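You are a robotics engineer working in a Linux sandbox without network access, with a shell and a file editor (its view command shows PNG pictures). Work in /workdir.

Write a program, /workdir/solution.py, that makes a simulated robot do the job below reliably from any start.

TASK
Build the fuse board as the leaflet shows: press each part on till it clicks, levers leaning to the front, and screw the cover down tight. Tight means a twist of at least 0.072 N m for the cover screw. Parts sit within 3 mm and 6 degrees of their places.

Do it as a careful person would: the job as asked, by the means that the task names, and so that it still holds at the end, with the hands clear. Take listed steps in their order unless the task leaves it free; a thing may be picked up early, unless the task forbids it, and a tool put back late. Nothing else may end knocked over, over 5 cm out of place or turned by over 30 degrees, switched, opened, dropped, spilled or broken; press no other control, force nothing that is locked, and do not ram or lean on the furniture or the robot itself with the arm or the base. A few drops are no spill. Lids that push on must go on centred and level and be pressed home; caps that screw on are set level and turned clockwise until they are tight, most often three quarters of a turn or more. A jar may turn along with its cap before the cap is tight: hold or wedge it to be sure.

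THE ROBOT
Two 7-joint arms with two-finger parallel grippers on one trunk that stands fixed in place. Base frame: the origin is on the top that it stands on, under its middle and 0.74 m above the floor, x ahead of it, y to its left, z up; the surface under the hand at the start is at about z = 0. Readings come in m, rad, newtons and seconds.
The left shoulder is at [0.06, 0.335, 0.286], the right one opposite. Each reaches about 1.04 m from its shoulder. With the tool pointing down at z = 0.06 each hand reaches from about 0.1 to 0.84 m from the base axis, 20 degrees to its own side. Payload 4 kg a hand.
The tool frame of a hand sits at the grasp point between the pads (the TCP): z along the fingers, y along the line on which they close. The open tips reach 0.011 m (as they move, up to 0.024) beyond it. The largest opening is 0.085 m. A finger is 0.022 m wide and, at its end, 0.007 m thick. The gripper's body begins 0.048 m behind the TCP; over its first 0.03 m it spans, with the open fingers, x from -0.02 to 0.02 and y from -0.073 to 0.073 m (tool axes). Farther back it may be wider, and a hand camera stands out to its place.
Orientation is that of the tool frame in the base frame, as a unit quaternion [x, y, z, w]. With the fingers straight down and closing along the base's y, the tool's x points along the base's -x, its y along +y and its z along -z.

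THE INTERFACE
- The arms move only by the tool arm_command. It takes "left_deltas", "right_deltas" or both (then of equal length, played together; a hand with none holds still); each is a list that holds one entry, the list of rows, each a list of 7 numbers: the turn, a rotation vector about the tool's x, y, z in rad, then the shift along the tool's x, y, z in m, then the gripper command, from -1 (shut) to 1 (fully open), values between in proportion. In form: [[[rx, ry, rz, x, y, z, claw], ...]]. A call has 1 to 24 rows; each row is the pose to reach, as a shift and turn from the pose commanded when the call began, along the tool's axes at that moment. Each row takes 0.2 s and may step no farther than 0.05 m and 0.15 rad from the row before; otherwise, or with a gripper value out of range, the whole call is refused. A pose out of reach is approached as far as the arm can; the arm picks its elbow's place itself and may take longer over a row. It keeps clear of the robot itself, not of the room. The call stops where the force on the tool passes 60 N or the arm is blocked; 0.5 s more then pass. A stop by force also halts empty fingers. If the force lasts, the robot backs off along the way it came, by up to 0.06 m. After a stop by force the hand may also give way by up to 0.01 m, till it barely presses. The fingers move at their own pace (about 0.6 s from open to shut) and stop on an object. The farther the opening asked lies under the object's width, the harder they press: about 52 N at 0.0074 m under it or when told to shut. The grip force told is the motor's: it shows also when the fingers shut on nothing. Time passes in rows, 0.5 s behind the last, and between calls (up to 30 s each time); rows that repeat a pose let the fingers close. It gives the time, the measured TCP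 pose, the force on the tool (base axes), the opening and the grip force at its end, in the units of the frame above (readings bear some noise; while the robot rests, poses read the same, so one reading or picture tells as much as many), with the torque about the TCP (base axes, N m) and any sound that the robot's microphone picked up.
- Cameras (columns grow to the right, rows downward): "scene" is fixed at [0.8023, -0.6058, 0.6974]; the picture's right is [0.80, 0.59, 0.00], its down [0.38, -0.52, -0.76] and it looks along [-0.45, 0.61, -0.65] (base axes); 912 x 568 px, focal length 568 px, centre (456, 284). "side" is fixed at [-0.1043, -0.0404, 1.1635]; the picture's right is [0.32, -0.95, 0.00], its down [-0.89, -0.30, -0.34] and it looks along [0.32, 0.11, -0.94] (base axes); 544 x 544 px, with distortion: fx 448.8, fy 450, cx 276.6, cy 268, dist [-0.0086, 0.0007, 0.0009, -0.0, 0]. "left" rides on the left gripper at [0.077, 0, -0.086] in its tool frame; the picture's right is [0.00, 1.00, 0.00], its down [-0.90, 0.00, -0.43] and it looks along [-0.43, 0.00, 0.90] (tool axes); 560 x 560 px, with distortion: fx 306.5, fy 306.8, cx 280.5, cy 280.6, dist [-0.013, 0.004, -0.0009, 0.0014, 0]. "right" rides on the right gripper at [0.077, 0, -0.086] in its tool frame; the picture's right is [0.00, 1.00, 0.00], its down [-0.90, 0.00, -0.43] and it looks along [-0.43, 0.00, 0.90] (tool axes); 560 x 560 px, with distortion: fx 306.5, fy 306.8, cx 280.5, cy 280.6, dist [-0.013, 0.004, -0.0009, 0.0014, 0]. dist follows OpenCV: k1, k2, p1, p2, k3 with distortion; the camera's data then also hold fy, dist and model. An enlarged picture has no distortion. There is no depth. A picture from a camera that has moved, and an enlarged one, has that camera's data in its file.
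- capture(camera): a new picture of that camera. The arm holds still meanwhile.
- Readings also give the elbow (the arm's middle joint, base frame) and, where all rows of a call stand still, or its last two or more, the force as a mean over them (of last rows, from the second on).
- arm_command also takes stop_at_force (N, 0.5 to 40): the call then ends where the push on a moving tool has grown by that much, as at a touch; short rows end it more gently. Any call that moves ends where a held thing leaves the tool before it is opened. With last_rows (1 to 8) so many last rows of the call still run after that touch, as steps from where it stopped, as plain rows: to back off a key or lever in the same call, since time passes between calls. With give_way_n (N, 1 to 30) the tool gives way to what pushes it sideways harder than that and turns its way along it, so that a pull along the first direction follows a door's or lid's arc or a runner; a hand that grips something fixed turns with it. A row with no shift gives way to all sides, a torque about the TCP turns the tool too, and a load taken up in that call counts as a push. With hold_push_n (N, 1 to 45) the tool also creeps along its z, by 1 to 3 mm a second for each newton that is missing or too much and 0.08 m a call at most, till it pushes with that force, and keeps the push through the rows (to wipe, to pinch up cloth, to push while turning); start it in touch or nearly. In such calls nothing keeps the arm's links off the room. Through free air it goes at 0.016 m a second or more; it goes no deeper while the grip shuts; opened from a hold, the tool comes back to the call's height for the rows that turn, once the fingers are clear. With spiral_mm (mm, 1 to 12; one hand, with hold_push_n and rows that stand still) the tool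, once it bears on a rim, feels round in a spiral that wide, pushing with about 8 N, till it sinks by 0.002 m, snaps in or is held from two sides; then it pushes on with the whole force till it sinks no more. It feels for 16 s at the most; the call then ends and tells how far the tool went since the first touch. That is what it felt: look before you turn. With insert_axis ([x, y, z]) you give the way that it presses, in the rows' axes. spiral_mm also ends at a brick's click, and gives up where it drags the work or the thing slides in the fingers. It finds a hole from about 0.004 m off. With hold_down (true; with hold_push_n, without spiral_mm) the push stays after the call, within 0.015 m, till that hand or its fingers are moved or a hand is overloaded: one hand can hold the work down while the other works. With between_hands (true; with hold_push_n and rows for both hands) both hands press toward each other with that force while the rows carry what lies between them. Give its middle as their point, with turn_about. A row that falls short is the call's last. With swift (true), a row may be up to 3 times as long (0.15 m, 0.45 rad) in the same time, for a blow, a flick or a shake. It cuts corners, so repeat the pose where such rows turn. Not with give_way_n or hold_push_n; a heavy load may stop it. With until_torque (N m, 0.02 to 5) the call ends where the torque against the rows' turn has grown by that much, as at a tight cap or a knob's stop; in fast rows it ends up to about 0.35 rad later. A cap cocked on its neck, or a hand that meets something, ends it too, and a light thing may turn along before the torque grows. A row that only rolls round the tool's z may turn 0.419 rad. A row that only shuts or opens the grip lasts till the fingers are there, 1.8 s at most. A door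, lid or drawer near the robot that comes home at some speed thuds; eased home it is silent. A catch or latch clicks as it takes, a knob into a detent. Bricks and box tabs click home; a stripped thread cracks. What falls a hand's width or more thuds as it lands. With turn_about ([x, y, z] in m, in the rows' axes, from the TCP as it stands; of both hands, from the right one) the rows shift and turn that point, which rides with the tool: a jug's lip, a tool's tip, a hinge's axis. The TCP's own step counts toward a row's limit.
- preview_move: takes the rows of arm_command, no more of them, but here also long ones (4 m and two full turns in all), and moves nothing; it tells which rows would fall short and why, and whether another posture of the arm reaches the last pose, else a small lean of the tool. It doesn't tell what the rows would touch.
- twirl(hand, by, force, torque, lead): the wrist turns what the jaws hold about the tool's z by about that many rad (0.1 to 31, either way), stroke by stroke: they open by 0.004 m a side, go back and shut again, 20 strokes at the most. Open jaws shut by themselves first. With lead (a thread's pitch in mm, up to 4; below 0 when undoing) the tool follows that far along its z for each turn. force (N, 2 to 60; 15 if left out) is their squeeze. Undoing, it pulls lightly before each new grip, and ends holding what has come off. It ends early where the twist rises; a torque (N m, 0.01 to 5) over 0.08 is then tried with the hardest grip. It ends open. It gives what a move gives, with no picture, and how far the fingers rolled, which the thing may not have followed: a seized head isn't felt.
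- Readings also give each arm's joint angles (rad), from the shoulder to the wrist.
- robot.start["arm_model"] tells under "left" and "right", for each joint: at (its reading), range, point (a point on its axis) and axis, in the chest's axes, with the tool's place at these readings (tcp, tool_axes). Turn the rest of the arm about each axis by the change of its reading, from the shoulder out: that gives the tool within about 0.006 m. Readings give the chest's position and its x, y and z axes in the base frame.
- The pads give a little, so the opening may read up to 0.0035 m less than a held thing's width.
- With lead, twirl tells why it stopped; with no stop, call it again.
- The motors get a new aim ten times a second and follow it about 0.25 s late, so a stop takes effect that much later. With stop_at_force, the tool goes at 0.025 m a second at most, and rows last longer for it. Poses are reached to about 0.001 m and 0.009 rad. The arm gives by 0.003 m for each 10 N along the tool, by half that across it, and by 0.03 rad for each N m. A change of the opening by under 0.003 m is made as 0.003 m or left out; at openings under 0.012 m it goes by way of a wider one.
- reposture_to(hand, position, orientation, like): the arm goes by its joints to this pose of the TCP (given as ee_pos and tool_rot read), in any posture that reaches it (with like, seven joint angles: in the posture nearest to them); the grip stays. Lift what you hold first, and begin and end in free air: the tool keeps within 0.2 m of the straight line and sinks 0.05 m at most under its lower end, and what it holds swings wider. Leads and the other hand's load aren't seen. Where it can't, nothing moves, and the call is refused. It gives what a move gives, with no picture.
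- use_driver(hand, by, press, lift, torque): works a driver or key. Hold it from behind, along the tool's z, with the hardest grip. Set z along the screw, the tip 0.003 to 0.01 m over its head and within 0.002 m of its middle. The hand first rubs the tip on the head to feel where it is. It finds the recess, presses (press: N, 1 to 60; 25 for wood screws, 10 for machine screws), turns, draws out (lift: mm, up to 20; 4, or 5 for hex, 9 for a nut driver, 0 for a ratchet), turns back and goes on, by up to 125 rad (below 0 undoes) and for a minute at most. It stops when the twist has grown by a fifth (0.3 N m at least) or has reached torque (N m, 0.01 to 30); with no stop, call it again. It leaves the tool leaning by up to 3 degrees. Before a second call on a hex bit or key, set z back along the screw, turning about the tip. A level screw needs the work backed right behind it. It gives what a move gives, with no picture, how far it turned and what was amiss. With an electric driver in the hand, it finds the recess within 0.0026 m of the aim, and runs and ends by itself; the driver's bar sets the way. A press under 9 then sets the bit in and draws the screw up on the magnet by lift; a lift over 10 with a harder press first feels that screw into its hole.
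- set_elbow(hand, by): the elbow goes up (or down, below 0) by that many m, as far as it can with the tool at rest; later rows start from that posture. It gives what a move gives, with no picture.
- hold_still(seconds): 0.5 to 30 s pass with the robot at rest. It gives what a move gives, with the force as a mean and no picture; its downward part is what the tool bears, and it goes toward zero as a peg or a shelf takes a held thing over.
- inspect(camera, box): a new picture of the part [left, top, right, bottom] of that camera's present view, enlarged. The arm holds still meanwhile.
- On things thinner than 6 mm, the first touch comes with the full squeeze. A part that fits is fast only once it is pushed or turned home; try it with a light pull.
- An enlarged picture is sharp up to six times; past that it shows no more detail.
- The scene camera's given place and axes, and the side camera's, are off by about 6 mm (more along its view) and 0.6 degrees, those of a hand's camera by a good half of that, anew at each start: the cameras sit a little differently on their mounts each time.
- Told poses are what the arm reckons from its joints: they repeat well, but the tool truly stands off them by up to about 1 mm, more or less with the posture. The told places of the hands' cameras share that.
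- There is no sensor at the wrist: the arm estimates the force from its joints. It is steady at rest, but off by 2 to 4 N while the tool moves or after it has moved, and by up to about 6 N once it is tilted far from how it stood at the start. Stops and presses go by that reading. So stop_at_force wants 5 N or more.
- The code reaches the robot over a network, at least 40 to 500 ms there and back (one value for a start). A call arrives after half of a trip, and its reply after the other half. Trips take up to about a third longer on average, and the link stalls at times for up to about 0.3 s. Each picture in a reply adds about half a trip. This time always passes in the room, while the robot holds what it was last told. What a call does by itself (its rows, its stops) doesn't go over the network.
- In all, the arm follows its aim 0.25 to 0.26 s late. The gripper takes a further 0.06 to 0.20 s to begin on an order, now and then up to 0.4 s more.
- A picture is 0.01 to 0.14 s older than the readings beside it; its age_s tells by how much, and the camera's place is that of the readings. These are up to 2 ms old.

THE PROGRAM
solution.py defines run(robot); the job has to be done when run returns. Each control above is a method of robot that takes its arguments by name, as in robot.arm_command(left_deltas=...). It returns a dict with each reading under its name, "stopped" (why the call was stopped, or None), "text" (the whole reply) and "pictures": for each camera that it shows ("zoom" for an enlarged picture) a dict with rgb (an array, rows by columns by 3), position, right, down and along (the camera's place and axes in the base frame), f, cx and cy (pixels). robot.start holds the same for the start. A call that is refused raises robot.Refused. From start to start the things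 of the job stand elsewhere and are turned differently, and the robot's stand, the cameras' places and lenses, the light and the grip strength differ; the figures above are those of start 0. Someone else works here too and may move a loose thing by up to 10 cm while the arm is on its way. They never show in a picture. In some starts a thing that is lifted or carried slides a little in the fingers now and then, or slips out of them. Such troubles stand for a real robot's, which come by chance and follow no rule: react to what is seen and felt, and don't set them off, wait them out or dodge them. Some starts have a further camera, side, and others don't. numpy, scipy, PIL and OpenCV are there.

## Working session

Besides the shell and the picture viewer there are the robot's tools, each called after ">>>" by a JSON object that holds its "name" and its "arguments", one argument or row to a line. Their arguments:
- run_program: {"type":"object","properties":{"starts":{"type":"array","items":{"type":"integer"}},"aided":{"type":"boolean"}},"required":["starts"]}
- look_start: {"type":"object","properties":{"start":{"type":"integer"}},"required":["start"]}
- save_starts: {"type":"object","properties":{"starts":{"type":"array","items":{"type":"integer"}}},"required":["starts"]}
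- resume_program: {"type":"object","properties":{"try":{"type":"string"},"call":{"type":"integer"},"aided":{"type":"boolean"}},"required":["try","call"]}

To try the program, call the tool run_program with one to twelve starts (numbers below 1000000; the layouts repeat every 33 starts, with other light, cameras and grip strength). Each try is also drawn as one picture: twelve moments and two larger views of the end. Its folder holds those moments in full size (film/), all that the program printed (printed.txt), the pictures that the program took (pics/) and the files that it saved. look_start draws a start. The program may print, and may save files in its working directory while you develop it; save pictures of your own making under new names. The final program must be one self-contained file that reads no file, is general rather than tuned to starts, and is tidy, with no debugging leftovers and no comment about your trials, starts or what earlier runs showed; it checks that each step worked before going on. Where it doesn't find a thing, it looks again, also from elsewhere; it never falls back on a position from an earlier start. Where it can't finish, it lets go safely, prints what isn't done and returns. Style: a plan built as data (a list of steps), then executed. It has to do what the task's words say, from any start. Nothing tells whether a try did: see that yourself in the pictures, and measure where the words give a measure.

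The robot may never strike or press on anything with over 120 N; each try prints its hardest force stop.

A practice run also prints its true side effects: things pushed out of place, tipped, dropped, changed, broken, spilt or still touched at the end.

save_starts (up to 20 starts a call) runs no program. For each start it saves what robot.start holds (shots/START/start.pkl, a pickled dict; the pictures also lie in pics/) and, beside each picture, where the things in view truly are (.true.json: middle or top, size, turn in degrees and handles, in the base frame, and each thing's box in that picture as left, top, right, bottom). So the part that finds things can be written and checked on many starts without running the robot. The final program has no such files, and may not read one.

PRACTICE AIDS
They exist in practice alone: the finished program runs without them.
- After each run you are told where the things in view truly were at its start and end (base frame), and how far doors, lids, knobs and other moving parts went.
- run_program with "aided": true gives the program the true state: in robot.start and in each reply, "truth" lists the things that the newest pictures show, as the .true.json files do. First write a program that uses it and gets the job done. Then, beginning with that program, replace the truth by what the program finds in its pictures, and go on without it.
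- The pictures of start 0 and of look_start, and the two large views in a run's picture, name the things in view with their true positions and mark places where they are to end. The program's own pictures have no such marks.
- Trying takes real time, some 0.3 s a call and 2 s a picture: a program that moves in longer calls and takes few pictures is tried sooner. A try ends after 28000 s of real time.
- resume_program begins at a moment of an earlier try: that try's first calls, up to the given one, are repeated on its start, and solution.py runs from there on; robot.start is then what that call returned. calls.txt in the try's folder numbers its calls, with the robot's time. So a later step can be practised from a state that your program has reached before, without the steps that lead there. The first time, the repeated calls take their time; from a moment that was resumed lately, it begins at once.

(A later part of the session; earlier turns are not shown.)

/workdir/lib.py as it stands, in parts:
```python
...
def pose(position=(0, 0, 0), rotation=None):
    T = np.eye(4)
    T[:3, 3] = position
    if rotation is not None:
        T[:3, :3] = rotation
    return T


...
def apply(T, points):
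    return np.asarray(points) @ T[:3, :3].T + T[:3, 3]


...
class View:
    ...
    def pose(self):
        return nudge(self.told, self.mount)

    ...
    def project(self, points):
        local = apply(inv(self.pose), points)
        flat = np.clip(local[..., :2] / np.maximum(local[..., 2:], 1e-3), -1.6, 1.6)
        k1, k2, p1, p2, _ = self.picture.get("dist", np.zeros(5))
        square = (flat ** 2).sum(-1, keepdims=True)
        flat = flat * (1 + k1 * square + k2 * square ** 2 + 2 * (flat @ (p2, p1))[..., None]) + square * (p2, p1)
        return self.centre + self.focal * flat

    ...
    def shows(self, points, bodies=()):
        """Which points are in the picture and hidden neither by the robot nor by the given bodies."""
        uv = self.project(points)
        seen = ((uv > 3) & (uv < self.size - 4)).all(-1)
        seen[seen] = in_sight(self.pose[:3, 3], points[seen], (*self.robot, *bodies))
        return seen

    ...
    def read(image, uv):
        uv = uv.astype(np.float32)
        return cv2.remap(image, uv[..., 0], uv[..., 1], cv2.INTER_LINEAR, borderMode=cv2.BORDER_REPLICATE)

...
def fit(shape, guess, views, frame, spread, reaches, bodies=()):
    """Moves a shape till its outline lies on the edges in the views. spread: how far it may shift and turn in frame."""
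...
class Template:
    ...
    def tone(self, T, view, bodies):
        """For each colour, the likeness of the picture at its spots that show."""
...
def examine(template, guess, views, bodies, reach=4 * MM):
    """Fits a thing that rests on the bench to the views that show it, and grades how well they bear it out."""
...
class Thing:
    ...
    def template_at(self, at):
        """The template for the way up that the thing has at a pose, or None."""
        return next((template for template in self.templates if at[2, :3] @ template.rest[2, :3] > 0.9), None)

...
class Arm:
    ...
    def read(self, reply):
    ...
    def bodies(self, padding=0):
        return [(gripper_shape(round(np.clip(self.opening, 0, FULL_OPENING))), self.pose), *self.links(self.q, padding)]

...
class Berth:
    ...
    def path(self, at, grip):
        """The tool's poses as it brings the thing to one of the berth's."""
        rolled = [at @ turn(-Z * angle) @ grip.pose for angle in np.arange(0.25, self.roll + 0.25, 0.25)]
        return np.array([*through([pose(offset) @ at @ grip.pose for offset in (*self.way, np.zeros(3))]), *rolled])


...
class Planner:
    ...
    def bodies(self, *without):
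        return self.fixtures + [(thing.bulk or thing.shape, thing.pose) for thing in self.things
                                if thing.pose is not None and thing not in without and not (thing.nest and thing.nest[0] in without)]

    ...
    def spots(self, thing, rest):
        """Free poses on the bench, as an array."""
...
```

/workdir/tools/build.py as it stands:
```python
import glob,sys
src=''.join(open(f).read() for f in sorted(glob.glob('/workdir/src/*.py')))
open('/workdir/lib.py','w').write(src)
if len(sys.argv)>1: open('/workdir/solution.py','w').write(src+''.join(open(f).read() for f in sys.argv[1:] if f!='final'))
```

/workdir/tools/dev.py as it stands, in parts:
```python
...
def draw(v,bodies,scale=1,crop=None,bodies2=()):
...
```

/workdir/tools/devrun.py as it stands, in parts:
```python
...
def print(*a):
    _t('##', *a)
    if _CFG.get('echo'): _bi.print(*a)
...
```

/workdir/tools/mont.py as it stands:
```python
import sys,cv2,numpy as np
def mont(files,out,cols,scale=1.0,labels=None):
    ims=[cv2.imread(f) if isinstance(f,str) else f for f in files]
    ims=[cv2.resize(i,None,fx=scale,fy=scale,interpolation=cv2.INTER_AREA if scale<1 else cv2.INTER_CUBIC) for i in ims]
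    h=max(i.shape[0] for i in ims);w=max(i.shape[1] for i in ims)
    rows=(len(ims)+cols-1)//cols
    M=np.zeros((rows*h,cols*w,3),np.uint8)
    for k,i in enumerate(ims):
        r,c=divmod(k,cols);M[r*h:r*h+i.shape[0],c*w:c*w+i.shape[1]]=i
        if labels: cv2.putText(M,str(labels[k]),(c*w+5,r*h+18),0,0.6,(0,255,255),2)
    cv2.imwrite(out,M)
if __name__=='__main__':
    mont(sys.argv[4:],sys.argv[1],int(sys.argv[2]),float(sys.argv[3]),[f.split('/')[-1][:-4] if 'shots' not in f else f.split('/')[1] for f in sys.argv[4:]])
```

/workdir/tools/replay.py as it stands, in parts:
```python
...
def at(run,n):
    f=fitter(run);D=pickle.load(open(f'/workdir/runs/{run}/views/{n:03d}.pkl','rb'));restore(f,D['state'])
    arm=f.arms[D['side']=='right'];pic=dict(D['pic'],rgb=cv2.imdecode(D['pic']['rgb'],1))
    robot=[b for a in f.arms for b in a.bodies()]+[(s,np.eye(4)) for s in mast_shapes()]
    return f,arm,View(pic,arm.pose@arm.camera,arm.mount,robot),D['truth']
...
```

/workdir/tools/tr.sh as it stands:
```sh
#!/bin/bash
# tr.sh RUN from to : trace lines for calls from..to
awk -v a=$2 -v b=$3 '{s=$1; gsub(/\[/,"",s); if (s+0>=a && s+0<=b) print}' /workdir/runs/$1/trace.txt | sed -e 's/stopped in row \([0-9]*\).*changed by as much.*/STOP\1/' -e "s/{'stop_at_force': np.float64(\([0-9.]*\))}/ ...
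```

View /workdir/tmp/o.png

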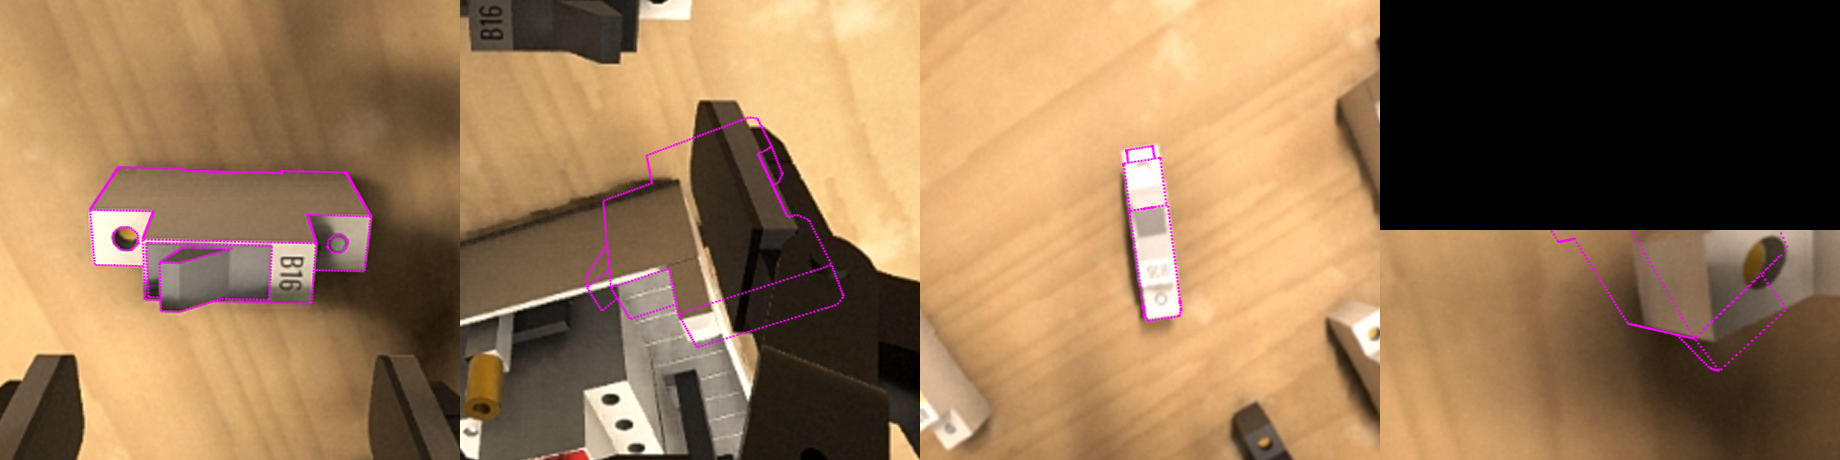

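```bash
cd /workdir && cat > tmp/d6.py <<'E'
import sys; sys.path.insert(0,'/workdir/tools')
from replay import *
name=sys.argv[1]; ims=[]
for a_ in sys.argv[2:]:
    run,n=a_.split(':'); n=int(n)
    f,a,v,T=at(run,n); t=f.things[name]; bodies=f.planner.bodies(t)
    tp=t.template_at(t.pose); s=examine(tp,t.pose,[v],bodies,2*tp.cell)
    r=fit(t.shape,t.pose,[v],pose(t.middle),np.array([.005,.005,0,0,0,.1]),(.005,.0025),bodies)
    print(run,n,'%.2f sup %.2f shown %.2f'%(s.grade,r.support,s.shown),{str(c):(len(x),round(float(x.mean()),2)) for c,x in tp.tone(s.pose,v,bodies).items()})
    for c,sp in tp.spots.items():
        sp=apply(s.pose,sp); k=v.shows(sp,[(t.shape,s.pose),*bodies])
        if k.any(): print('    ',c,v.read(v.tints,v.project(sp[k])[None])[0].mean(0))
    ims.append(draw(v,[(t.shape,s.pose)],1))
cv2.imwrite('tmp/o.png',np.hstack(ims))
E
python tmp/d6.py "grey breaker" 046_start8:99 046_start8:100 046_start8:103; grep -n "def draw" -A14 tools/dev.py
```

```text
046_start8 99 0.33 sup 0.68 shown 1.00 {'grey': (16, 0.68), 'steel': (4, 0.0), 'white': (16, 0.54)}
     grey [ 0.02  0.01 -0.15]
     steel [ 0.15 -0.35 -0.95]
     white [ 0.01 -0.01  0.17]
046_start8 100 0.21 sup 0.84 shown 1.00 {'grey': (16, 0.0), 'steel': (4, 0.0), 'white': (16, 0.24)}
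     grey [ 0.03 -0.   -1.04]
     steel [ 0.07 -0.1  -0.88]
     white [ 0.05 -0.06 -0.46]
046_start8 103 0.18 sup 0.71 shown 1.00 {'grey': (16, 0.0), 'steel': (4, 0.0), 'white': (15, 0.26)}
     grey [ 0.03 -0.01 -0.91]
     steel [ 0.04 -0.04 -0.73]
     white [ 0.05 -0.07 -0.41]
21:def draw(v,bodies,scale=1,crop=None,bodies2=()):
22-    im=cv2.resize(v.picture['rgb'][:,:,::-1].copy(),None,fx=scale,fy=scale,interpolation=cv2.INTER_CUBIC)
23-    for bs,col in ((bodies,(255,0,255)),(bodies2,(255,255,0))):
24-      for S,T in bs:
25-        P=S.outline(apply(inv(T),v.pose[:3,3]),max(0.0005,v.grain(apply(T,S.middle))*3/scale))[0]
26-        if not len(P): continue
27-        for u,w in (v.project(apply(T,P))+0.5)*scale-0.5:
28-            if abs(u)<5000 and abs(w)<5000: cv2.circle(im,(int(u*16),int(w*16)),8,col,-1,cv2.LINE_AA,4)
29-    if crop is not None:
30-        P,h=crop;u,w=((v.project(np.asarray(P))+0.5)*scale).astype(int);im=cv2.copyMakeBorder(im,h,h,h,h,0)
31-        u=int(np.clip(u,0,560*scale));w=int(np.clip(w,0,560*scale));im=im[w:w+2*h,u:u+2*h].copy()
32-    return im
33-def xyz(T): return np.r_[T[:3,3]*1000,yaw_of(T)/DEG]
34-def truebox(s):
35-    c=np.mean(list(truth(s)['cover screw']),0);return shift(c[0],c[1])@turn(Z*(-90*DEG if s not in(16,22) else math.pi))@shift(.235,.09)
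```

View /workdir/tmp/o.png

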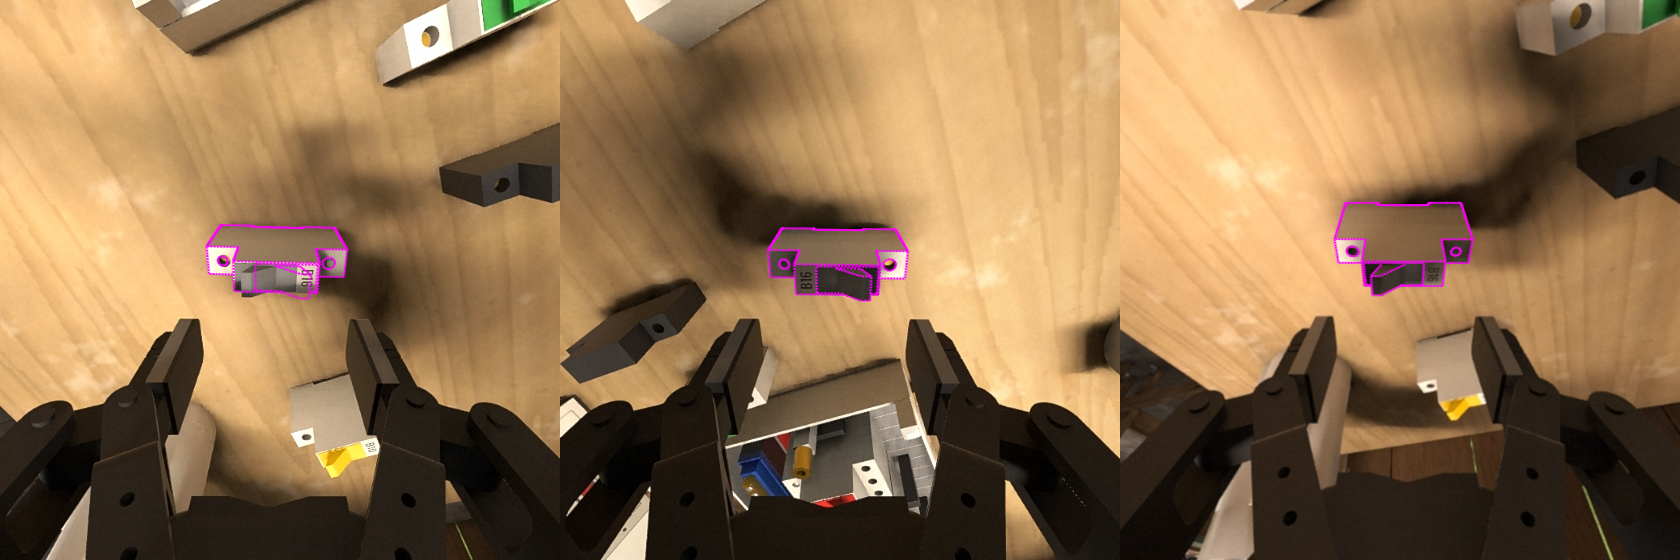

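```bash
cd /workdir && grep -n "purple breaker:\|green breaker:" runs/046_start9/trace.txt | head -8 | cut -c1-700; W=170 tools/tr.sh 046_start9 355 420 | grep -v "mv [0-9]* " | head -60
```

```text
57:[41 88s]   find 8.8s screwdriver:0.57@[486.6  73.7  11.5] isolator:0.62@[ 463.7 -245.3   17.8] earth leakage trip:0.57@[ 591.8 -304.5   17.8] purple breaker:NONE blue breaker:NONE grey breaker:NONE yellow breaker:0.54@[ 275.6 -392.1   41. ] green breaker:NONE busbar:NONE surge module:0.56@[ 349.9 -245.5   37.2] blank:0.58@[ 285.3 -170.6   36. ] green bar:0.67@[ 395.3 -140.     8. ] blue bar:0.48@[ 388.7 -430.3    8. ] screw holder:0.79@[225.8 320.6  13. ]
61:[44 103s]   find 0.5s purple breaker:0.39@[ 143.9 -144.2   41. ]
74:[54 123s]   find 0.4s green breaker:0.39@[ 140.7 -228.6   41. ]
448:[345 605s]   find 0.3s purple breaker:0.37@[ 144.  -144.8   41. ]
1131:[902 1264s]   find 0.3s purple breaker:0.38@[ 360.6 -119.8   41. ]
[355 625s] look left 79
[355 625s] in hand 0.2s purple breaker support 0.73 [0.5 -0.2 0.4] [-0.6 0.1 -0.5]
[356 625s] look right 80
[356 625s] gauge 0.72 [-3.5 0. 92.7] [0.1 0.2 -0.1] anch [0.2 0.3 -0. ] [0.6 0.2 0.3] true [314.2 -165. -9. ]
[363 635s] look left 81
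[363 635s] in hand 0.3s purple breaker support 0.70 [0. -0.1 0.9] [-0.7 -0.4 -0.4]
[364 635s] look right 82
[364 635s] gauge 0.71 [-0.9 -0.1 11. ] [-0.2 0.4 -0.1] anch [0. 0.1 -0.2] [0.7 0.3 0.3] true [314.2 -165. -9. ]
[366 637s] look left 83
[366 637s] in hand 0.2s purple breaker support 0.71 [0.4 -0.1 0.2] [-0.7 -0.4 -0.4]
[367 637s] look right 84
[367 637s] gauge 0.69 [-0.3 -0.2 10.6] [-0.2 0.3 0.1] anch [0. 0.2 -0.2] [0.7 0.3 0.3] true [314.2 -165. -9. ]
[379 649s] look left 85
[379 649s] in hand 0.2s purple breaker support 0.72 [0.6 -0.2 0.4] [-0.2 0.5 -0.4]
[380 649s] look right 86
[380 649s] gauge 0.70 [-3.1 -0.5 0.2] [-0.2 0.7 0.2] anch [0.2 0.2 -0.2] [0.7 0.2 0.2] true [314.2 -165. -9. ]
[395 664s] ## the purple breaker didn't click
[401 674s] look left 87
[401 674s] in hand 0.3s purple breaker support 0.70 [0.3 -0.2 3. ] [0. 1.9 -0.4]
[403 683s] helper ('right', array([0.2, 0.8, -0.6]))
[404 683s] look left 88
[404 683s] in hand 0.3s purple breaker support 0.69 [0.3 -0.2 3.1] [-0. 1.9 -0.4]
[405 683s] look right 89
[405 683s] gauge 0.68 [-6.2 0.8 93.8] [0. 0.7 0. ] anch [0.4 0.1 -0.4] [0.5 0.2 0.4] true [314.2 -165. -9. ]
[410 691s] look left 90
[410 691s] in hand 0.3s purple breaker support 0.71 [0.3 -0.1 2.7] [-0.1 1.5 -0.4]
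[411 691s] look right 91
[411 691s] gauge 0.72 [-1.8 -0.7 11. ] [-0.3 0.5 -0. ] anch [0.3 0.3 -0.2] [0.4 0.1 0.5] true [314.2 -165. -9. ]
[414 694s] look left 92
[414 694s] in hand 0.3s purple breaker support 0.69 [0.2 -0.1 2.9] [-0.1 1.6 -0.4]
[415 694s] look right 93
[415 694s] gauge 0.74 [-0.1 0.3 11.1] [-0.1 -0.1 -0.1] anch [0.3 0.3 -0.3] [0.4 0.1 0.5] true [314.2 -165. -9. ]
```

```bash
cd /workdir && W=600 tools/tr.sh 046_start11 0 200 | grep -v "mv [0-9]* " | grep -v " look " | cut -c1-600 | head -70
```

```text
[0 0s] ## STEP 0 find everything
[5 13s] route 0.0s NONE
[8 20s] route 0.1s NONE
[10 23s] find 0.5s box:NONE
[10 23s] route 0.0s NONE
[11 26s] route 0.0s NONE
[11 26s] route 0.0s NONE
[11 26s] route 0.0s NONE
[13 28s] find 0.4s box:0.49@[315.8 177.9 37. ]
[13 28s] route 0.0s NONE
[14 31s] route 0.1s NONE
[16 33s] find 0.4s box:NONE
[28 57s] l reposture_to 0 [622.3 448.7 535.7] F [0.4 -0.7 -0.7] op 85.3 g 0.0 q [-0.2 0.2 0. 1. 0. 1.3 -0. ]
[37 76s] cal [311.6 180. ] [1.2 -1.8 0.6 -6.5 -6.3 2.9] [-0.3 -3.4 -2.9 -12.2 -6.2 -2.4]
[42 91s] find 0.6s leaflet:0.68@[604.8 200. 132.5]
[42 91s] find 0.7s cover:0.54@[383.7 488.7 25. ]
[42 91s] find 8.7s screwdriver:0.39@[473.6 154.6 11.5] isolator:0.42@[555. -228.4 17.8] earth leakage trip:NONE purple breaker:NONE blue breaker:NONE grey breaker:0.47@[337.1 -186.5 41. ] yellow breaker:NONE green breaker:NONE busbar:NONE surge module:0.52@[394.1 -263.5 37.2] blank:NONE green bar:0.45@[538.5 -132.8 8. ] blue bar:0.36@[499.1 -57.9 8. ] screw holder:0.49@[222.2 416.1 13. ]
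[45 105s] find 0.3s earth leakage trip:NONE
[48 111s] find 0.2s green bar:0.53@[546.5 -142.3 8. ]
[48 111s] find 0.2s blue bar:0.60@[502.8 -53.7 12.3]
[48 111s] find 0.1s screwdriver:NONE
[48 111s] find 0.3s earth leakage trip:NONE
[51 118s] find 0.3s earth leakage trip:NONE
[54 124s] find 0.3s earth leakage trip:NONE
[56 126s] find 0.4s earth leakage trip:0.68@[94. 125.6 17.8]
[62 139s] find 0.4s earth leakage trip:0.84@[83.5 120.3 17.8]
[62 139s] find 0.5s purple breaker:0.42@[209.6 19.2 41. ]
[64 141s] find 0.5s blue breaker:0.79@[360.7 -3.6 41. ]
[69 151s] find 0.5s yellow breaker:NONE
[71 153s] find 0.4s earth leakage trip:0.63@[86.8 115.6 17.8]
[71 153s] find 0.5s yellow breaker:0.43@[184.4 -58.1 41. ]
[76 163s] find 0.4s earth leakage trip:0.79@[85.2 123.7 17.8]
[76 163s] find 0.4s yellow breaker:0.40@[159.6 -63.2 41. ]
[76 163s] find 0.2s green bar:0.88@[535.8 -136.6 8. ]
[76 163s] find 0.5s green breaker:NONE
[81 174s] find 0.5s earth leakage trip:0.65@[86.4 115.9 17.8]
[81 174s] find 0.4s green breaker:NONE
[84 180s] find 0.5s earth leakage trip:0.69@[93.8 125.1 17.8]
[84 180s] find 0.4s purple breaker:NONE
[84 180s] find 0.5s blue breaker:0.49@[368.8 0.4 41. ]
[84 180s] find 0.4s yellow breaker:0.36@[166.3 -61.7 41. ]
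[84 180s] find 0.4s green breaker:NONE
[89 194s] find 0.3s green bar:0.59@[543.4 -130. 12.3]
[89 194s] find 0.1s screwdriver:NONE
[89 194s] find 0.5s green breaker:0.34@[419.3 147.4 41. ]
[93 202s] find 0.5s earth leakage trip:0.74@[86.6 119.2 17.8]
[93 202s] find 0.3s green breaker:NONE
[93 202s] find 0.2s busbar:NONE
[95 205s] find 0.3s green breaker:NONE
[95 205s] find 0.3s busbar:NONE
[98 211s] find 0.3s green breaker:NONE
[98 211s] find 0.1s screwdriver:NONE
[98 211s] find 0.2s busbar:NONE
[103 223s] find 0.5s earth leakage trip:0.73@[93.8 125.2 17.8]
[103 223s] find 0.4s purple breaker:NONE
[103 223s] find 0.4s blue breaker:0.40@[368.7 0.1 41. ]
[103 223s] find 0.4s yellow breaker:0.36@[166.1 -61.6 41. ]
[103 223s] find 0.3s green breaker:NONE
[103 223s] find 0.1s green bar:NONE
[103 223s] find 0.2s busbar:NONE
[105 228s] find 0.3s purple breaker:0.42@[215.1 22.6 41. ]
[105 228s] find 0.3s green breaker:NONE
[105 228s] find 0.2s busbar:NONE
[108 234s] find 0.2s green breaker:NONE
[108 234s] find 0.2s busbar:NONE
[110 236s] find 0.2s green breaker:NONE
[110 236s] find 0.2s blue bar:0.68@[497.7 -69.9 8. ]
[110 236s] find 0.1s screwdriver:NONE
[110 236s] find 0.2s busbar:NONE
[114 244s] find 0.5s isolator:0.74@[558.2 -219. 17.8]
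```

```bash
cd /workdir && W=170 tools/tr.sh 046_start12 470 520 | grep -v "mv [0-9]* " | head -40;  grep -n "grey breaker:" runs/046_start12/trace.txt | head -1 | cut -c1-700
```

```text
[470 995s] look left 97
[470 995s] find 0.4s grey breaker:NONE
[472 998s] look left 98
[472 998s] find 0.4s grey breaker:NONE
[474 1002s] look left 99
[474 1002s] find 0.4s grey breaker:NONE
[477 1011s] look left 100
[477 1011s] find 0.6s grey breaker:0.38@[540.4 381.1 41. ]
[477 1011s] ## the grey breaker is not as it was
[481 1023s] approach 0.2s ('left', 45, 0.3, 1)
[482 1023s] look left 101
[482 1023s] find 0.3s grey breaker:NONE
[484 1026s] look left 102
[484 1026s] find 0.4s grey breaker:NONE
[486 1029s] look left 103
[486 1029s] find 0.5s grey breaker:NONE
[488 1033s] look left 104
[488 1033s] find 0.5s grey breaker:NONE
[490 1037s] look left 105
[490 1037s] find 0.6s grey breaker:NONE
[493 1044s] look left 106
[493 1044s] find 0.8s grey breaker:0.34@[541.4 365.4 41. ]
[493 1044s] ## the grey breaker is not as it was
[497 1056s] approach 0.1s ('left', 45, 0.3, 0)
[498 1056s] look left 107
[498 1056s] find 0.3s grey breaker:NONE
[500 1059s] look left 108
[500 1059s] find 0.5s grey breaker:NONE
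[502 1062s] look left 109
[502 1062s] find 0.6s grey breaker:0.38@[426.7 270.3 41. ]
[502 1062s] ## the grey breaker is not as it was
[504 1066s] approach 0.1s None
[506 1070s] look left 110
[506 1070s] find 0.6s grey breaker:NONE
[509 1077s] look left 111
[509 1077s] find 0.8s grey breaker:NONE
[512 1084s] look left 112
[512 1084s] find 0.4s grey breaker:NONE
[514 1088s] look left 113
[514 1088s] find 0.6s grey breaker:NONE
59:[43 108s]   find 8.5s screwdriver:0.57@[467.8 157.4  11.5] isolator:NONE earth leakage trip:NONE purple breaker:0.69@[ 297.9 -166.1   41. ] blue breaker:0.69@[278.  -45.4  41. ] grey breaker:NONE yellow breaker:0.74@[ 324.8 -225.1   41. ] green breaker:0.71@[205.7  22.4  41. ] busbar:0.53@[169.1 579.5   9.5] surge module:0.73@[ 469.5 -171.6   37.2] blank:NONE green bar:0.73@[ 449.2 -277.2    8. ] blue bar:0.74@[497.8 -41.3   8. ] screw holder:0.71@[225.6 420.6  13. ]
```

```bash
cd /workdir && W=200 tools/tr.sh 046_start11 0 42 | cut -c1-200; for s in 22 3 5 7 8 9 12; do echo == $s; W=200 tools/tr.sh 046_start$s 0 45 | grep "route\|box:\|cal " | cut -c1-150; done
```

```text
[0 0s] ## STEP 0 find everything
[1 2s] l mv 9 [329.5 181.1 500.5] F [0. -0.3 -0.8] op 85.3 g 0.0 q [0.4 0. -0.1 1.2 0. 1.9 2.6]
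[2 6s] r mv 12 [439.7 -134.7 499.8] F [-1.1 0. -1. ] op 85.3 g 0.0 q [0.1 0.4 -0.7 0.8 0.3 2. 2.5]
[3 8s] l mv 11 [475.7 246.1 504.8] F [0. -1.1 -0.6] op 85.3 g 0.1 q [0.2 0.1 0.1 1.1 -0. 1.7 1.6]
[4 11s] l mv 11 [592.2 382.5 525.9] F [-0.1 -1.4 -1. ] op 85.3 g 0.0 q [0.1 0.2 0.3 1.1 -0.1 1.4 0.5]
[5 13s] l mv 5 [623. 447.5 535.9] F [-0.4 -1.6 -0.1] op 85.3 g 0.1
[5 13s] route 0.0s NONE
[6 16s] r mv 11 [543.3 -224.4 497.4] F [0. -0.4 -0.3] op 85.3 g 0.1 q [-0. 0.3 -0.4 0.9 0.2 1.7 1.4]
[7 19s] r mv 11 [614.6 -379. 521.2] F [-0.8 -0.3 -1.2] op 85.3 g 0.1 q [-0.1 0.3 -0.1 1. 0. 1.4 0.4]
[8 20s] r mv 5 [623. -447.6 535.2] F [-0.2 -0.4 -1. ] op 85.3 g 0.1
[8 20s] route 0.1s NONE
[9 23s] r mv 9 [410.2 -230.7 492.3] F [-0.1 -1.3 -0.5] op 85.3 g 0.0 q [0.1 0. -0.2 1.3 0. 1.7 -0.1]
[10 23s] look right 0
[10 23s] find 0.5s box:NONE
[10 23s] route 0.0s NONE
[11 26s] r mv 9 [624.6 -448.1 536.3] F [-1.4 -0.8 -2.1] op 85.3 g 0.0 q [-0.2 0.3 0. 1. -0. 1.3 0. ]
[11 26s] route 0.0s NONE
[11 26s] route 0.0s NONE
[11 26s] route 0.0s NONE
[12 28s] l mv 7 [399.6 409.1 492.5] F [0.7 -0.9 0.3] op 85.3 g 0.0 q [0.1 -0. 0.4 1.3 -0. 1.7 0.1]
[13 28s] look left 1
[13 28s] find 0.4s box:0.49@[315.8 177.9 37. ]
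[13 28s] route 0.0s NONE
[14 31s] l mv 7 [622.7 448.5 535.1] F [-0.2 -1.7 -1.7] op 85.3 g 0.0 q [0.1 0.3 0.4 1. -0.2 1.3 0.1]
[14 31s] route 0.1s NONE
[15 33s] l mv 10 [527.5 88.1 486.2] F [1.5 -0.8 -0.2] op 85.3 g 0.2 q [0.6 0.1 0.1 1.3 0.1 1.2 -0.2]
[16 33s] look left 2
[16 33s] find 0.4s box:NONE
[17 37s] l mv 12 [400.6 192.4 264.9] F [0.5 0.1 0.1] op 85.3 g 0.1 q [0.3 0.1 0.1 1.9 -0.3 1.1 1.8]
[18 39s] l mv 5 [357.1 226.4 191.6] F [0. 0. 0.5] op 85.3 g 0.1
[19 39s] look left 3
[20 42s] l mv 11 [333.5 183.2 188.8] F [-0.4 1.5 0.3] op 85.3 g 0.0 q [0.6 0.2 0.2 2. -0.1 1. 0.5]
[21 44s] l mv 11 [308.3 141.1 189.8] F [0.3 1.2 -1.3] op 85.3 g 0.0 q [1.1 0.2 0.4 2. -0. 1. -1.1]
[22 46s] l mv 7 [293. 116.9 191.1] F [-0.2 0.4 -0.2] op 85.3 g 0.0 q [1.3 0.2 0.5 2.1 0. 0.9 -2. ]
[23 46s] look left 4
[24 50s] l mv 13 [253.6 195.9 191.4] F [0.1 -0.3 -0.2] op 85.3 g 0.1 q [1.3 -0.1 0.5 2.4 0.2 0.7 -0.6]
[25 50s] look left 5
[26 53s] l mv 11 [579.6 320. 445.5] F [-0.3 -2.1 -1.8] op 85.3 g 0.1 q [0.8 0.2 0.9 1.4 -0.2 1.2 0. ]
[27 54s] l mv 5 [620.3 449. 537. ] F [-0.4 -0.5 -0.4] op 85.3 g 0.1
[28 57s] l reposture_to 0 [622.3 448.7 535.7] F [0.4 -0.7 -0.7] op 85.3 g 0.0 q [-0.2 0.2 0. 1. 0. 1.3 -0. ]
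[29 61s] r mv 10 [442.8 -116.3 365.2] F [-0.9 -1.9 -1.4] op 85.3 g 0.0 q [0.5 0.2 -0.3 1.6 0.4 1.3 -1.3]
[30 64s] r mv 11 [264.4 216.6 190.1] F [-0.6 -1.5 -0.9] op 85.3 g 0.0 q [1.1 0.8 -0.3 1.1 0.4 1.4 -2.1]
[31 64s] look right 6
[32 67s] r mv 11 [310.5 195.2 188.4] F [-0.9 -1.7 -0.9] op 85.3 g 0.1 q [0.8 0.9 -0.7 1.1 0.5 1.4 -0.7]
[33 70s] r mv 11 [353.6 173.8 189.1] F [-0.8 0.8 0.1] op 85.3 g 0.0 q [0.6 1. -1. 1.1 0.7 1.5 0.7]
[34 72s] r mv 7 [377.9 158.8 190.6] F [-1. -0.7 -0.6] op 85.3 g 0.2 q [0.5 1.1 -1.2 1.1 0.8 1.5 1.4]
[35 72s] look right 7
[36 76s] r mv 13 [301.9 115.3 190.9] F [-0.2 -0.6 -0.5] op 85.3 g 0.0 q [0.5 0.7 -0.9 1.6 0.6 1. -0.2]
[37 76s] look right 8
[37 76s] cal [311.6 180. ] [1.2 -1.8 0.6 -6.5 -6.3 2.9] [-0.3 -3.4 -2.9 -12.2 -6.2 -2.4]
[38 83s] r mv 11 [497.8 -227.6 403.3] F [0.5 -0.9 -0.5] op 85.3 g 0.0 q [-0.5 0.1 -0.8 1.6 0.1 1.1 0.1]
[39 86s] r mv 8 [624.5 -448.1 536.1] F [-1.6 -2.1 -0.9] op 85.3 g 0.0 q [-0.6 0.3 -0.6 1. 0.3 1.3 -0.2]
[40 89s] l mv 11 [556.2 319.4 519.8] F [-0.4 0. -1.1] op 85.3 g 0.1 q [-0.3 0.1 -0.2 1.1 -0.1 1.4 1.3]
[41 91s] l mv 8 [515.4 236.7 509.4] F [1. -0.2 -1.2] op 85.3 g 0.1 q [-0.1 0.2 -0.4 1. 0. 1.6 1.9]
[42 91s] look left 9
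[42 91s] find 0.6s leaflet:0.68@[604.8 200. 132.5]
[42 91s] find 0.7s cover:0.54@[383.7 488.7 25. ]
[42 91s] find 8.7s screwdriver:0.39@[473.6 154.6 11.5] isolator:0.42@[555. -228.4 17.8] earth leakage trip:NONE purple breaker:NONE blue breaker:NONE grey breaker:0.47@[337.1 -186.5 41. ] yellow break
== 22
[5 14s] route 0.0s NONE
[7 20s] route 0.1s NONE
[9 23s] find 0.6s box:0.34@[581.7 -19.7 37. ]
[9 23s] route 0.0s NONE
[10 26s] route 0.0s NONE
[10 26s] route 0.0s NONE
[10 26s] route 0.0s NONE
[12 28s] find 0.3s box:0.60@[585.7 -20.9 37. ]
[12 28s] route 0.0s NONE
[13 31s] route 0.1s NONE
[15 34s] find 0.3s box:0.60@[581.9 -17.4 37. ]
[33 66s] cal [585.1 -15.7] [1.1 0.4 2.4 3.2 -4.8 -2.8] [-0.2 0.9 -3.4 5. -3.7 1.8]
== 3
[5 15s] route 0.0s NONE
[8 22s] route 0.1s NONE
[10 25s] find 0.4s box:NONE
[10 25s] route 0.0s NONE
[11 28s] route 0.0s NONE
[11 28s] route 0.0s NONE
[11 28s] route 0.0s NONE
[13 30s] find 0.4s box:0.56@[309. 185.2 37. ]
[13 30s] route 0.0s NONE
[14 33s] route 0.1s NONE
[16 36s] find 0.3s box:0.36@[309.3 188.5 37. ]
[37 76s] cal [315.4 185.4] [1.9 -0.1 -2.8 11.4 -1.6 1.5] [-0.7 -0.6 1.2 -1.8 -3. 1.4]
== 5
[5 14s] route 0.0s NONE
[8 21s] route 0.1s NONE
[10 24s] find 0.5s box:0.45@[319.4 89.7 37. ]
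[12 26s] find 0.3s box:0.52@[321.5 86.3 37. ]
[13 29s] route 0.0s NONE
[13 29s] route 0.0s NONE
[15 31s] find 0.3s box:0.50@[315.2 83.5 37. ]
[15 31s] route 0.0s NONE
[16 33s] route 0.1s NONE
[18 36s] find 0.4s box:0.44@[313.2 86.9 37. ]
[39 79s] cal [315.6 84.8] [1.6 0.5 2.1 3.5 -1.7 -4.4] [2. 1.2 -2. 0.3 5. -9.1]
== 7
[5 17s] route 0.0s NONE
[7 23s] route 0.1s NONE
[9 26s] find 0.6s box:0.42@[315.3 83.7 37. ]
[11 28s] find 0.3s box:0.55@[313.8 85.5 37. ]
[12 31s] route 0.0s NONE
[12 31s] route 0.0s NONE
[14 33s] find 0.5s box:0.42@[319.5 98. 37. ]
[14 33s] route 0.0s NONE
[15 36s] route 0.1s NONE
[17 39s] find 0.3s box:NONE
[38 82s] cal [315.5 85. ] [4.1 5.4 -4. 2.4 -1. 0.1] [-1.8 1.5 -8.9 0.7 6.6 4. ]
== 8
[6 18s] route 0.0s NONE
[10 28s] route 0.1s NONE
[12 31s] find 0.6s box:0.40@[315.7 81.5 37. ]
[12 31s] route 0.0s NONE
[13 34s] route 0.0s NONE
[13 34s] route 0.0s NONE
[13 34s] route 0.0s NONE
[15 37s] find 0.4s box:0.56@[314.8 89. 37. ]
[15 37s] route 0.0s NONE
[16 40s] route 0.1s NONE
[18 42s] find 0.3s box:NONE
[39 88s] cal [315.6 85. ] [2.9 1.8 1.2 0.8 3.5 -4.7] [-3.8 0.5 -5.4 1.9 2.9 -1.3]
== 9
[5 13s] route 0.0s NONE
[8 20s] route 0.1s NONE
[10 22s] find 0.6s box:0.47@[314.8 80.5 37. ]
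[10 22s] route 0.0s NONE
[11 25s] route 0.0s NONE
[11 25s] route 0.0s NONE
[11 25s] route 0.0s NONE
[13 28s] find 0.5s box:NONE
[13 28s] route 0.0s NONE
[14 31s] route 0.1s NONE
[16 34s] find 0.4s box:NONE
[37 76s] cal [315.6 84.9] [3.2 -1. -4.2 1.4 0.3 -0.6] [-0.2 1.1 -2. 3.3 -4.7 2. ]
== 12
[5 16s] route 0.0s NONE
[8 24s] route 0.1s NONE
[10 27s] find 0.4s box:NONE
[10 27s] route 0.0s NONE
[11 31s] route 0.0s NONE
[11 31s] route 0.0s NONE
[11 31s] route 0.0s NONE
[13 33s] find 0.3s box:0.56@[317.6 187.7 37. ]
[13 33s] route 0.0s NONE
[14 37s] route 0.1s NONE
[16 40s] find 0.3s box:0.45@[320.3 186.5 37. ]
[38 92s] cal [316. 184.8] [0.3 0.2 -3.4 -3.6 0.9 -4.3] [-0.6 -2.2 -5.9 1.6 -0.3 -0.7]
```

```bash
cd /workdir && cat src/h_pilot.py; sed -n 1,140p src/g_planner.py
```

```text
# ---------------------------------------------------------------- moving about

ALL_ROUND = np.arange(12) * 30 * DEG
WATCH_DISTANCE = 0.28


def sight_lines(tilt, count):
    """Directions all round that are tilt degrees off the vertical."""
    return spin(Z, np.arange(count) * 2 * math.pi / count) @ spin(Y, tilt * DEG) @ -Z


def eye_pose(eye, target, heading):
    """The tool pose from which the hand's camera, on the side of heading, sees target well clear of the fingers."""
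    ahead = unit(np.subtract(target, eye))
    side = unit(np.cross(ahead, (math.cos(heading), math.sin(heading), 0)))
    return pose(eye, np.column_stack([np.cross(side, ahead), side, ahead])) @ turn(Y * 8 * DEG) @ pose(-CAMERA)


class Pilot:
    """Takes the arms along planned routes, one at a time."""

    def __init__(self, planner):
        self.planner = planner
        self.trails = {arm: [] for arm in planner.arms}

    def drive(self, arm, goal, then=()):
        """Tells whether there was a route."""
        if (rows := self.planner.route(arm, goal, then)) is None:
            return False
        if len(rows) > 6:
            self.trails[arm] = [*rows[-2::-1], arm.pose]
        arm.run(rows)
        return True

    def retrace(self, arm):
        """Backs out of a tight place by the way that the arm came."""
        trail, self.trails[arm] = self.trails[arm], []
        if trail and gap(arm.pose, trail[0])[0] < 0.05:
            arm.run([*line(arm.pose, trail[0], 0.02), *trail])

    def park(self, arm):
        """Takes an arm up and aside, and straightens out its joints if they have wound up."""
        goal = arm.chain.tool(arm.parked)
        if gap(arm.pose, goal)[0] > 0.02 and not self.drive(arm, goal):
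            self.retrace(arm)
            if not self.drive(arm, goal):
                arm.rise(max(goal[2, 3] - 0.04 - arm.pose[2, 3], 0))
        if np.abs(arm.q - arm.parked).max() > 0.7 and arm.pose[2, 3] > goal[2, 3] - 0.1:
            arm.reposture(goal, arm.parked)

    def travel(self, arm, goal, then=(), alone=True):
        """Brings the tool to goal, the other arm out of the way first. Tells whether there was a route."""
        arm.errand = goal
        if alone:
            self.park(self.planner.other(arm))
        if self.drive(arm, goal, then):
            return True
        self.park(arm)
        if not (arrived := self.drive(arm, goal, then)):
            arm.shunned.append((goal, math.inf))
        return arrived

    def aim(self, arms, target, distance, sights, headings=ALL_ROUND, busy=()):
        """Brings one of the arms' cameras to see target along the best of the (direction, cost). Gives that arm, or None."""
        planner, bodies = self.planner, self.planner.bodies() + list(busy)
        tools = np.array([eye_pose(target - distance * sight, target, heading) for sight, _ in sights for heading in headings])
        roomy = planner.room(gripper_shape(FULL_OPENING), tools, bodies, 0.03) >= 0.03
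        tools, costs = tools[roomy], np.repeat([cost for _, cost in sights], len(headings))[roomy]
        ranks = sorted((cost, i, k) for i, arm in enumerate(arms) for cost, k in planner.ranked(arm, tools, costs))
        reachable = ((arms[i], tools[k]) for _, i, k in ranks[:150] if planner.reaches(arms[i], tools[k:k + 1], busy=busy))
        return next((arm for arm, tool in itertools.islice(reachable, 3) if self.travel(arm, tool, alone=not busy)), None)

    def overlook(self, arms, target, distance, headings=ALL_ROUND):
        """The same, from above."""
        sights = [(-Z, 0.0)] + [(sight, tilt / 40) for tilt in (20, 40) for sight in sight_lines(tilt, 8)]
        return self.aim(arms, target, distance, sights, headings)

    def watch(self, worker, at, marks):
        """Brings the idle arm's camera to see points on the worker's load at a pose, from where the worker's own can't judge them."""
        tool, target = at @ worker.grip.pose, marks.mean(0)
        along = worker.chain.follow(worker.q, line(worker.pose, tool, 0.02))
        down = [(gripper_shape(worker.grip.width + SLACK), tool), *worker.links(worker.q if along is None else along[-1], PADDING)]
        own, bodies = unit(target - apply(tool, CAMERA)), self.planner.bodies(worker.load) + down
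        sights = [(sight, 5 * (1 - in_sight(target - WATCH_DISTANCE * sight, marks, bodies).mean())
                   + 2 * (sight @ tool[:3, 0]) ** 2 + 2 * (sight @ own) ** 2) for tilt in (35, 50, 65) for sight in sight_lines(tilt, 16)]
        helper = self.planner.other(worker)
        helper.claw = FULL_OPENING
        return self.aim([helper], target, WATCH_DISTANCE, sights, busy=[*worker.bodies(PADDING), *down, (worker.load.shape, at)])


# ---------------------------------------------------------------- planning

HOVER = 0.06                        # how far above a grip the hand arrives and leaves
STANDOFF = 0.075                    # the same, along the tool, where two hands meet
SNUG, ROOMY = 1.0 * MM, 18 * MM
SETBACK = 1.0                       # what it costs to go again where things went wrong
DETOUR = 2.5                        # what it costs to change the grip on the way
SLACK = 7                           # mm by which the fingers open to let go in a tight place
MEETING_ROOM = np.array([[0.28, -0.2, 0.16], [0.5, 0.2, 0.36]])


@dataclass
class Berth:
    """Where a thing is to go."""
    poses: list                     # any of these will do
    way: np.ndarray                 # the offsets from it by which the thing comes, from the top down
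    lean: float                     # how far the tool may lean there
    roll: float = 0.0               # how far the thing has to be turned there; one that isn't turned is let go

    def path(self, at, grip):
        """The tool's poses as it brings the thing to one of the berth's."""
        rolled = [at @ turn(-Z * angle) @ grip.pose for angle in np.arange(0.25, self.roll + 0.25, 0.25)]
        return np.array([*through([pose(offset) @ at @ grip.pose for offset in (*self.way, np.zeros(3))]), *rolled])


@dataclass
class Meeting:
    pose: np.ndarray                # of the thing, in the air
    grip: Grip                      # of the hand that takes it


def through(corners, step=0.012):
    return np.concatenate([corners[:1], *(line(A, B, step) for A, B in itertools.pairwise(corners))])


def from_above(tool):
    """Whether the fingers point down enough, and shut level enough, to work on the bench."""
    return tool[2, 2] < -0.4 and abs(tool[2, 1]) < 0.4


def resting_grip(thing, grip):
    """Whether a thing in a grip can be set down in one of the ways in which it usually lies."""
    return any(from_above(rest @ grip.pose) for rest in thing.rests)


def descent(tool):
    return through([raised(tool, HOVER), tool])


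def advance(tool):
    return through([tool @ shift(z=-STANDOFF), tool])


def sweep(chain, knots):
    """The tool's poses, half a row apart, as the joints go evenly from knot to knot and pause at each."""
    poses, shares = [], np.linspace(0, 1, 60)
    for a, b in itertools.pairwise(knots):
        dense = chain.tool(a + shares[:, None] * (b - a))
        shifts = np.linalg.norm(np.diff(dense[:, :3, 3], axis=0), axis=1) / ROW_SHIFT
        turns = np.linalg.norm(np.diff(dense[:, :3, :3], axis=0), axis=(1, 2)) / math.sqrt(2) / ROW_TURN
        progress = np.cumsum([0, *np.maximum(shifts, turns) + 1e-9])
        even = np.interp(np.linspace(0, progress[-1], 2 * math.ceil(progress[-1]) + 1)[1:], progress, shares)
        poses += list(chain.tool(a + np.append(even, [1, 1])[:, None] * (b - a)))
    return np.array(poses)


def straight(corners):
    """The same along straight lines."""
    poses = []
    for A, B in itertools.pairwise(corners):
        count = 2 * len(line(A, B, ROW_SHIFT, ROW_TURN))
        poses += [between(A, B, min(1, (i + 1) / count)) for i in range(count + 2)]
    return np.array(poses)


class Planner:
    """Knows what stands where, and finds grips, places and routes that touch nothing."""

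    def __init__(self, arms, box, things, fixtures):
        self.arms, self.box, self.things, self.fixtures = arms, box, things, fixtures
        self.floor = 0.0            # the hands stay above it
        self.bench = None           # the sides of an area that is known to be bench
        self.random = np.random.default_rng(0)

    def other(self, arm):
        return self.arms[1 - self.arms.index(arm)]

    def bodies(self, *without):
        return self.fixtures + [(thing.bulk or thing.shape, thing.pose) for thing in self.things
                                if thing.pose is not None and thing not in without and not (thing.nest and thing.nest[0] in without)]

    def room(self, shape, poses, bodies, limit):
        return np.minimum(shape.clearance(poses, bodies, limit), shape.lowest(poses) - self.floor)

    @staticmethod
    def links_clear(arm, postures, bodies, room):
        """Whether the links keep clear of the bodies, and the hand and wrist of their own arm."""
        foot, (upper, frames), fore, wrist = arm.links(postures)
        gaps = [shape.clearance(at, bodies, room) for shape, at in ((upper, frames), fore, wrist)] + [wrist[0].lowest(wrist[1])]
        for shape, at in (wrist, (gripper_shape(60), arm.chain.tool(postures))):
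            gaps += [shape.clearance(at, [foot], room), shape.clearance(np.linalg.inv(frames) @ at, [(upper, np.eye(4))], room)]
        return np.min(gaps) >= room

    def stance(self, arm, path, bodies, easy=False):
        """Postures in which the arm can go along a short path, or None. Easy ones are well away from the joints' ends."""
        postures, costs = (values[0] for values in arm.chain.postures(path[:1]))
        for k in np.argsort(costs)[:1 if easy else 5]:
            if np.isfinite(costs[k]) and (along := arm.chain.follow(arm.chain.settle(postures[k], path[0]), path)) is not None:
                if arm.chain.room(along).min() > 0.3 * easy and self.links_clear(arm, along[[0, -1]], bodies, 20 * MM):
                    return along
        return None

    def reaches(self, arm, path, *without, busy=(), easy=False):
        """Whether an arm can go along a short path, with the other one parked or where it is busy."""
        other = self.other(arm)
        busy = busy or other.links(other.parked, PADDING)
        return gripper_shape(60).clearance(path[[0, -1]], busy, ROOMY).min() > 10 * MM \
            and self.stance(arm, path, self.bodies(*without) + busy, easy) is not None

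    @staticmethod
    def ranked(arm, tools, costs):
        """The reachable ones of many tool poses as (cost, index), the easiest first."""
        if not len(tools):
            return []
        costs = costs + arm.chain.postures(tools)[1].min(1) + 2.5 * (1 + tools[:, 2, 2])
        for T, cost in arm.shunned:
            costs[(np.abs(tools - T)[:, :2, 3].max(1) < 0.03) & (np.abs(tools - T)[:, :3, :3].max((1, 2)) < 0.3)] += cost
        return [(costs[k], k) for k in np.argsort(costs) if np.isfinite(costs[k])]

    # ------------------------------------------------------------ taking and setting down

    def fits(self, arm, thing, at, grip):
        """What it costs, for want of room or of strength, to take or leave a thing at a pose; infinite where it can't be done."""
        tool, bodies = at @ grip.pose, self.bodies(thing)
        wide, shut, path = gripper_shape(grip.ready), gripper_shape(grip.width), descent(tool)
        if min(shut.lowest(tool), wide.lowest(tool), wide.clearance(path, [(thing.shape, at)], 2 * SNUG).min()) < SNUG:
            return math.inf
        room = min(wide.clearance(path, bodies, ROOMY).min(), shut.clearance(tool[None], bodies, ROOMY).min())
```

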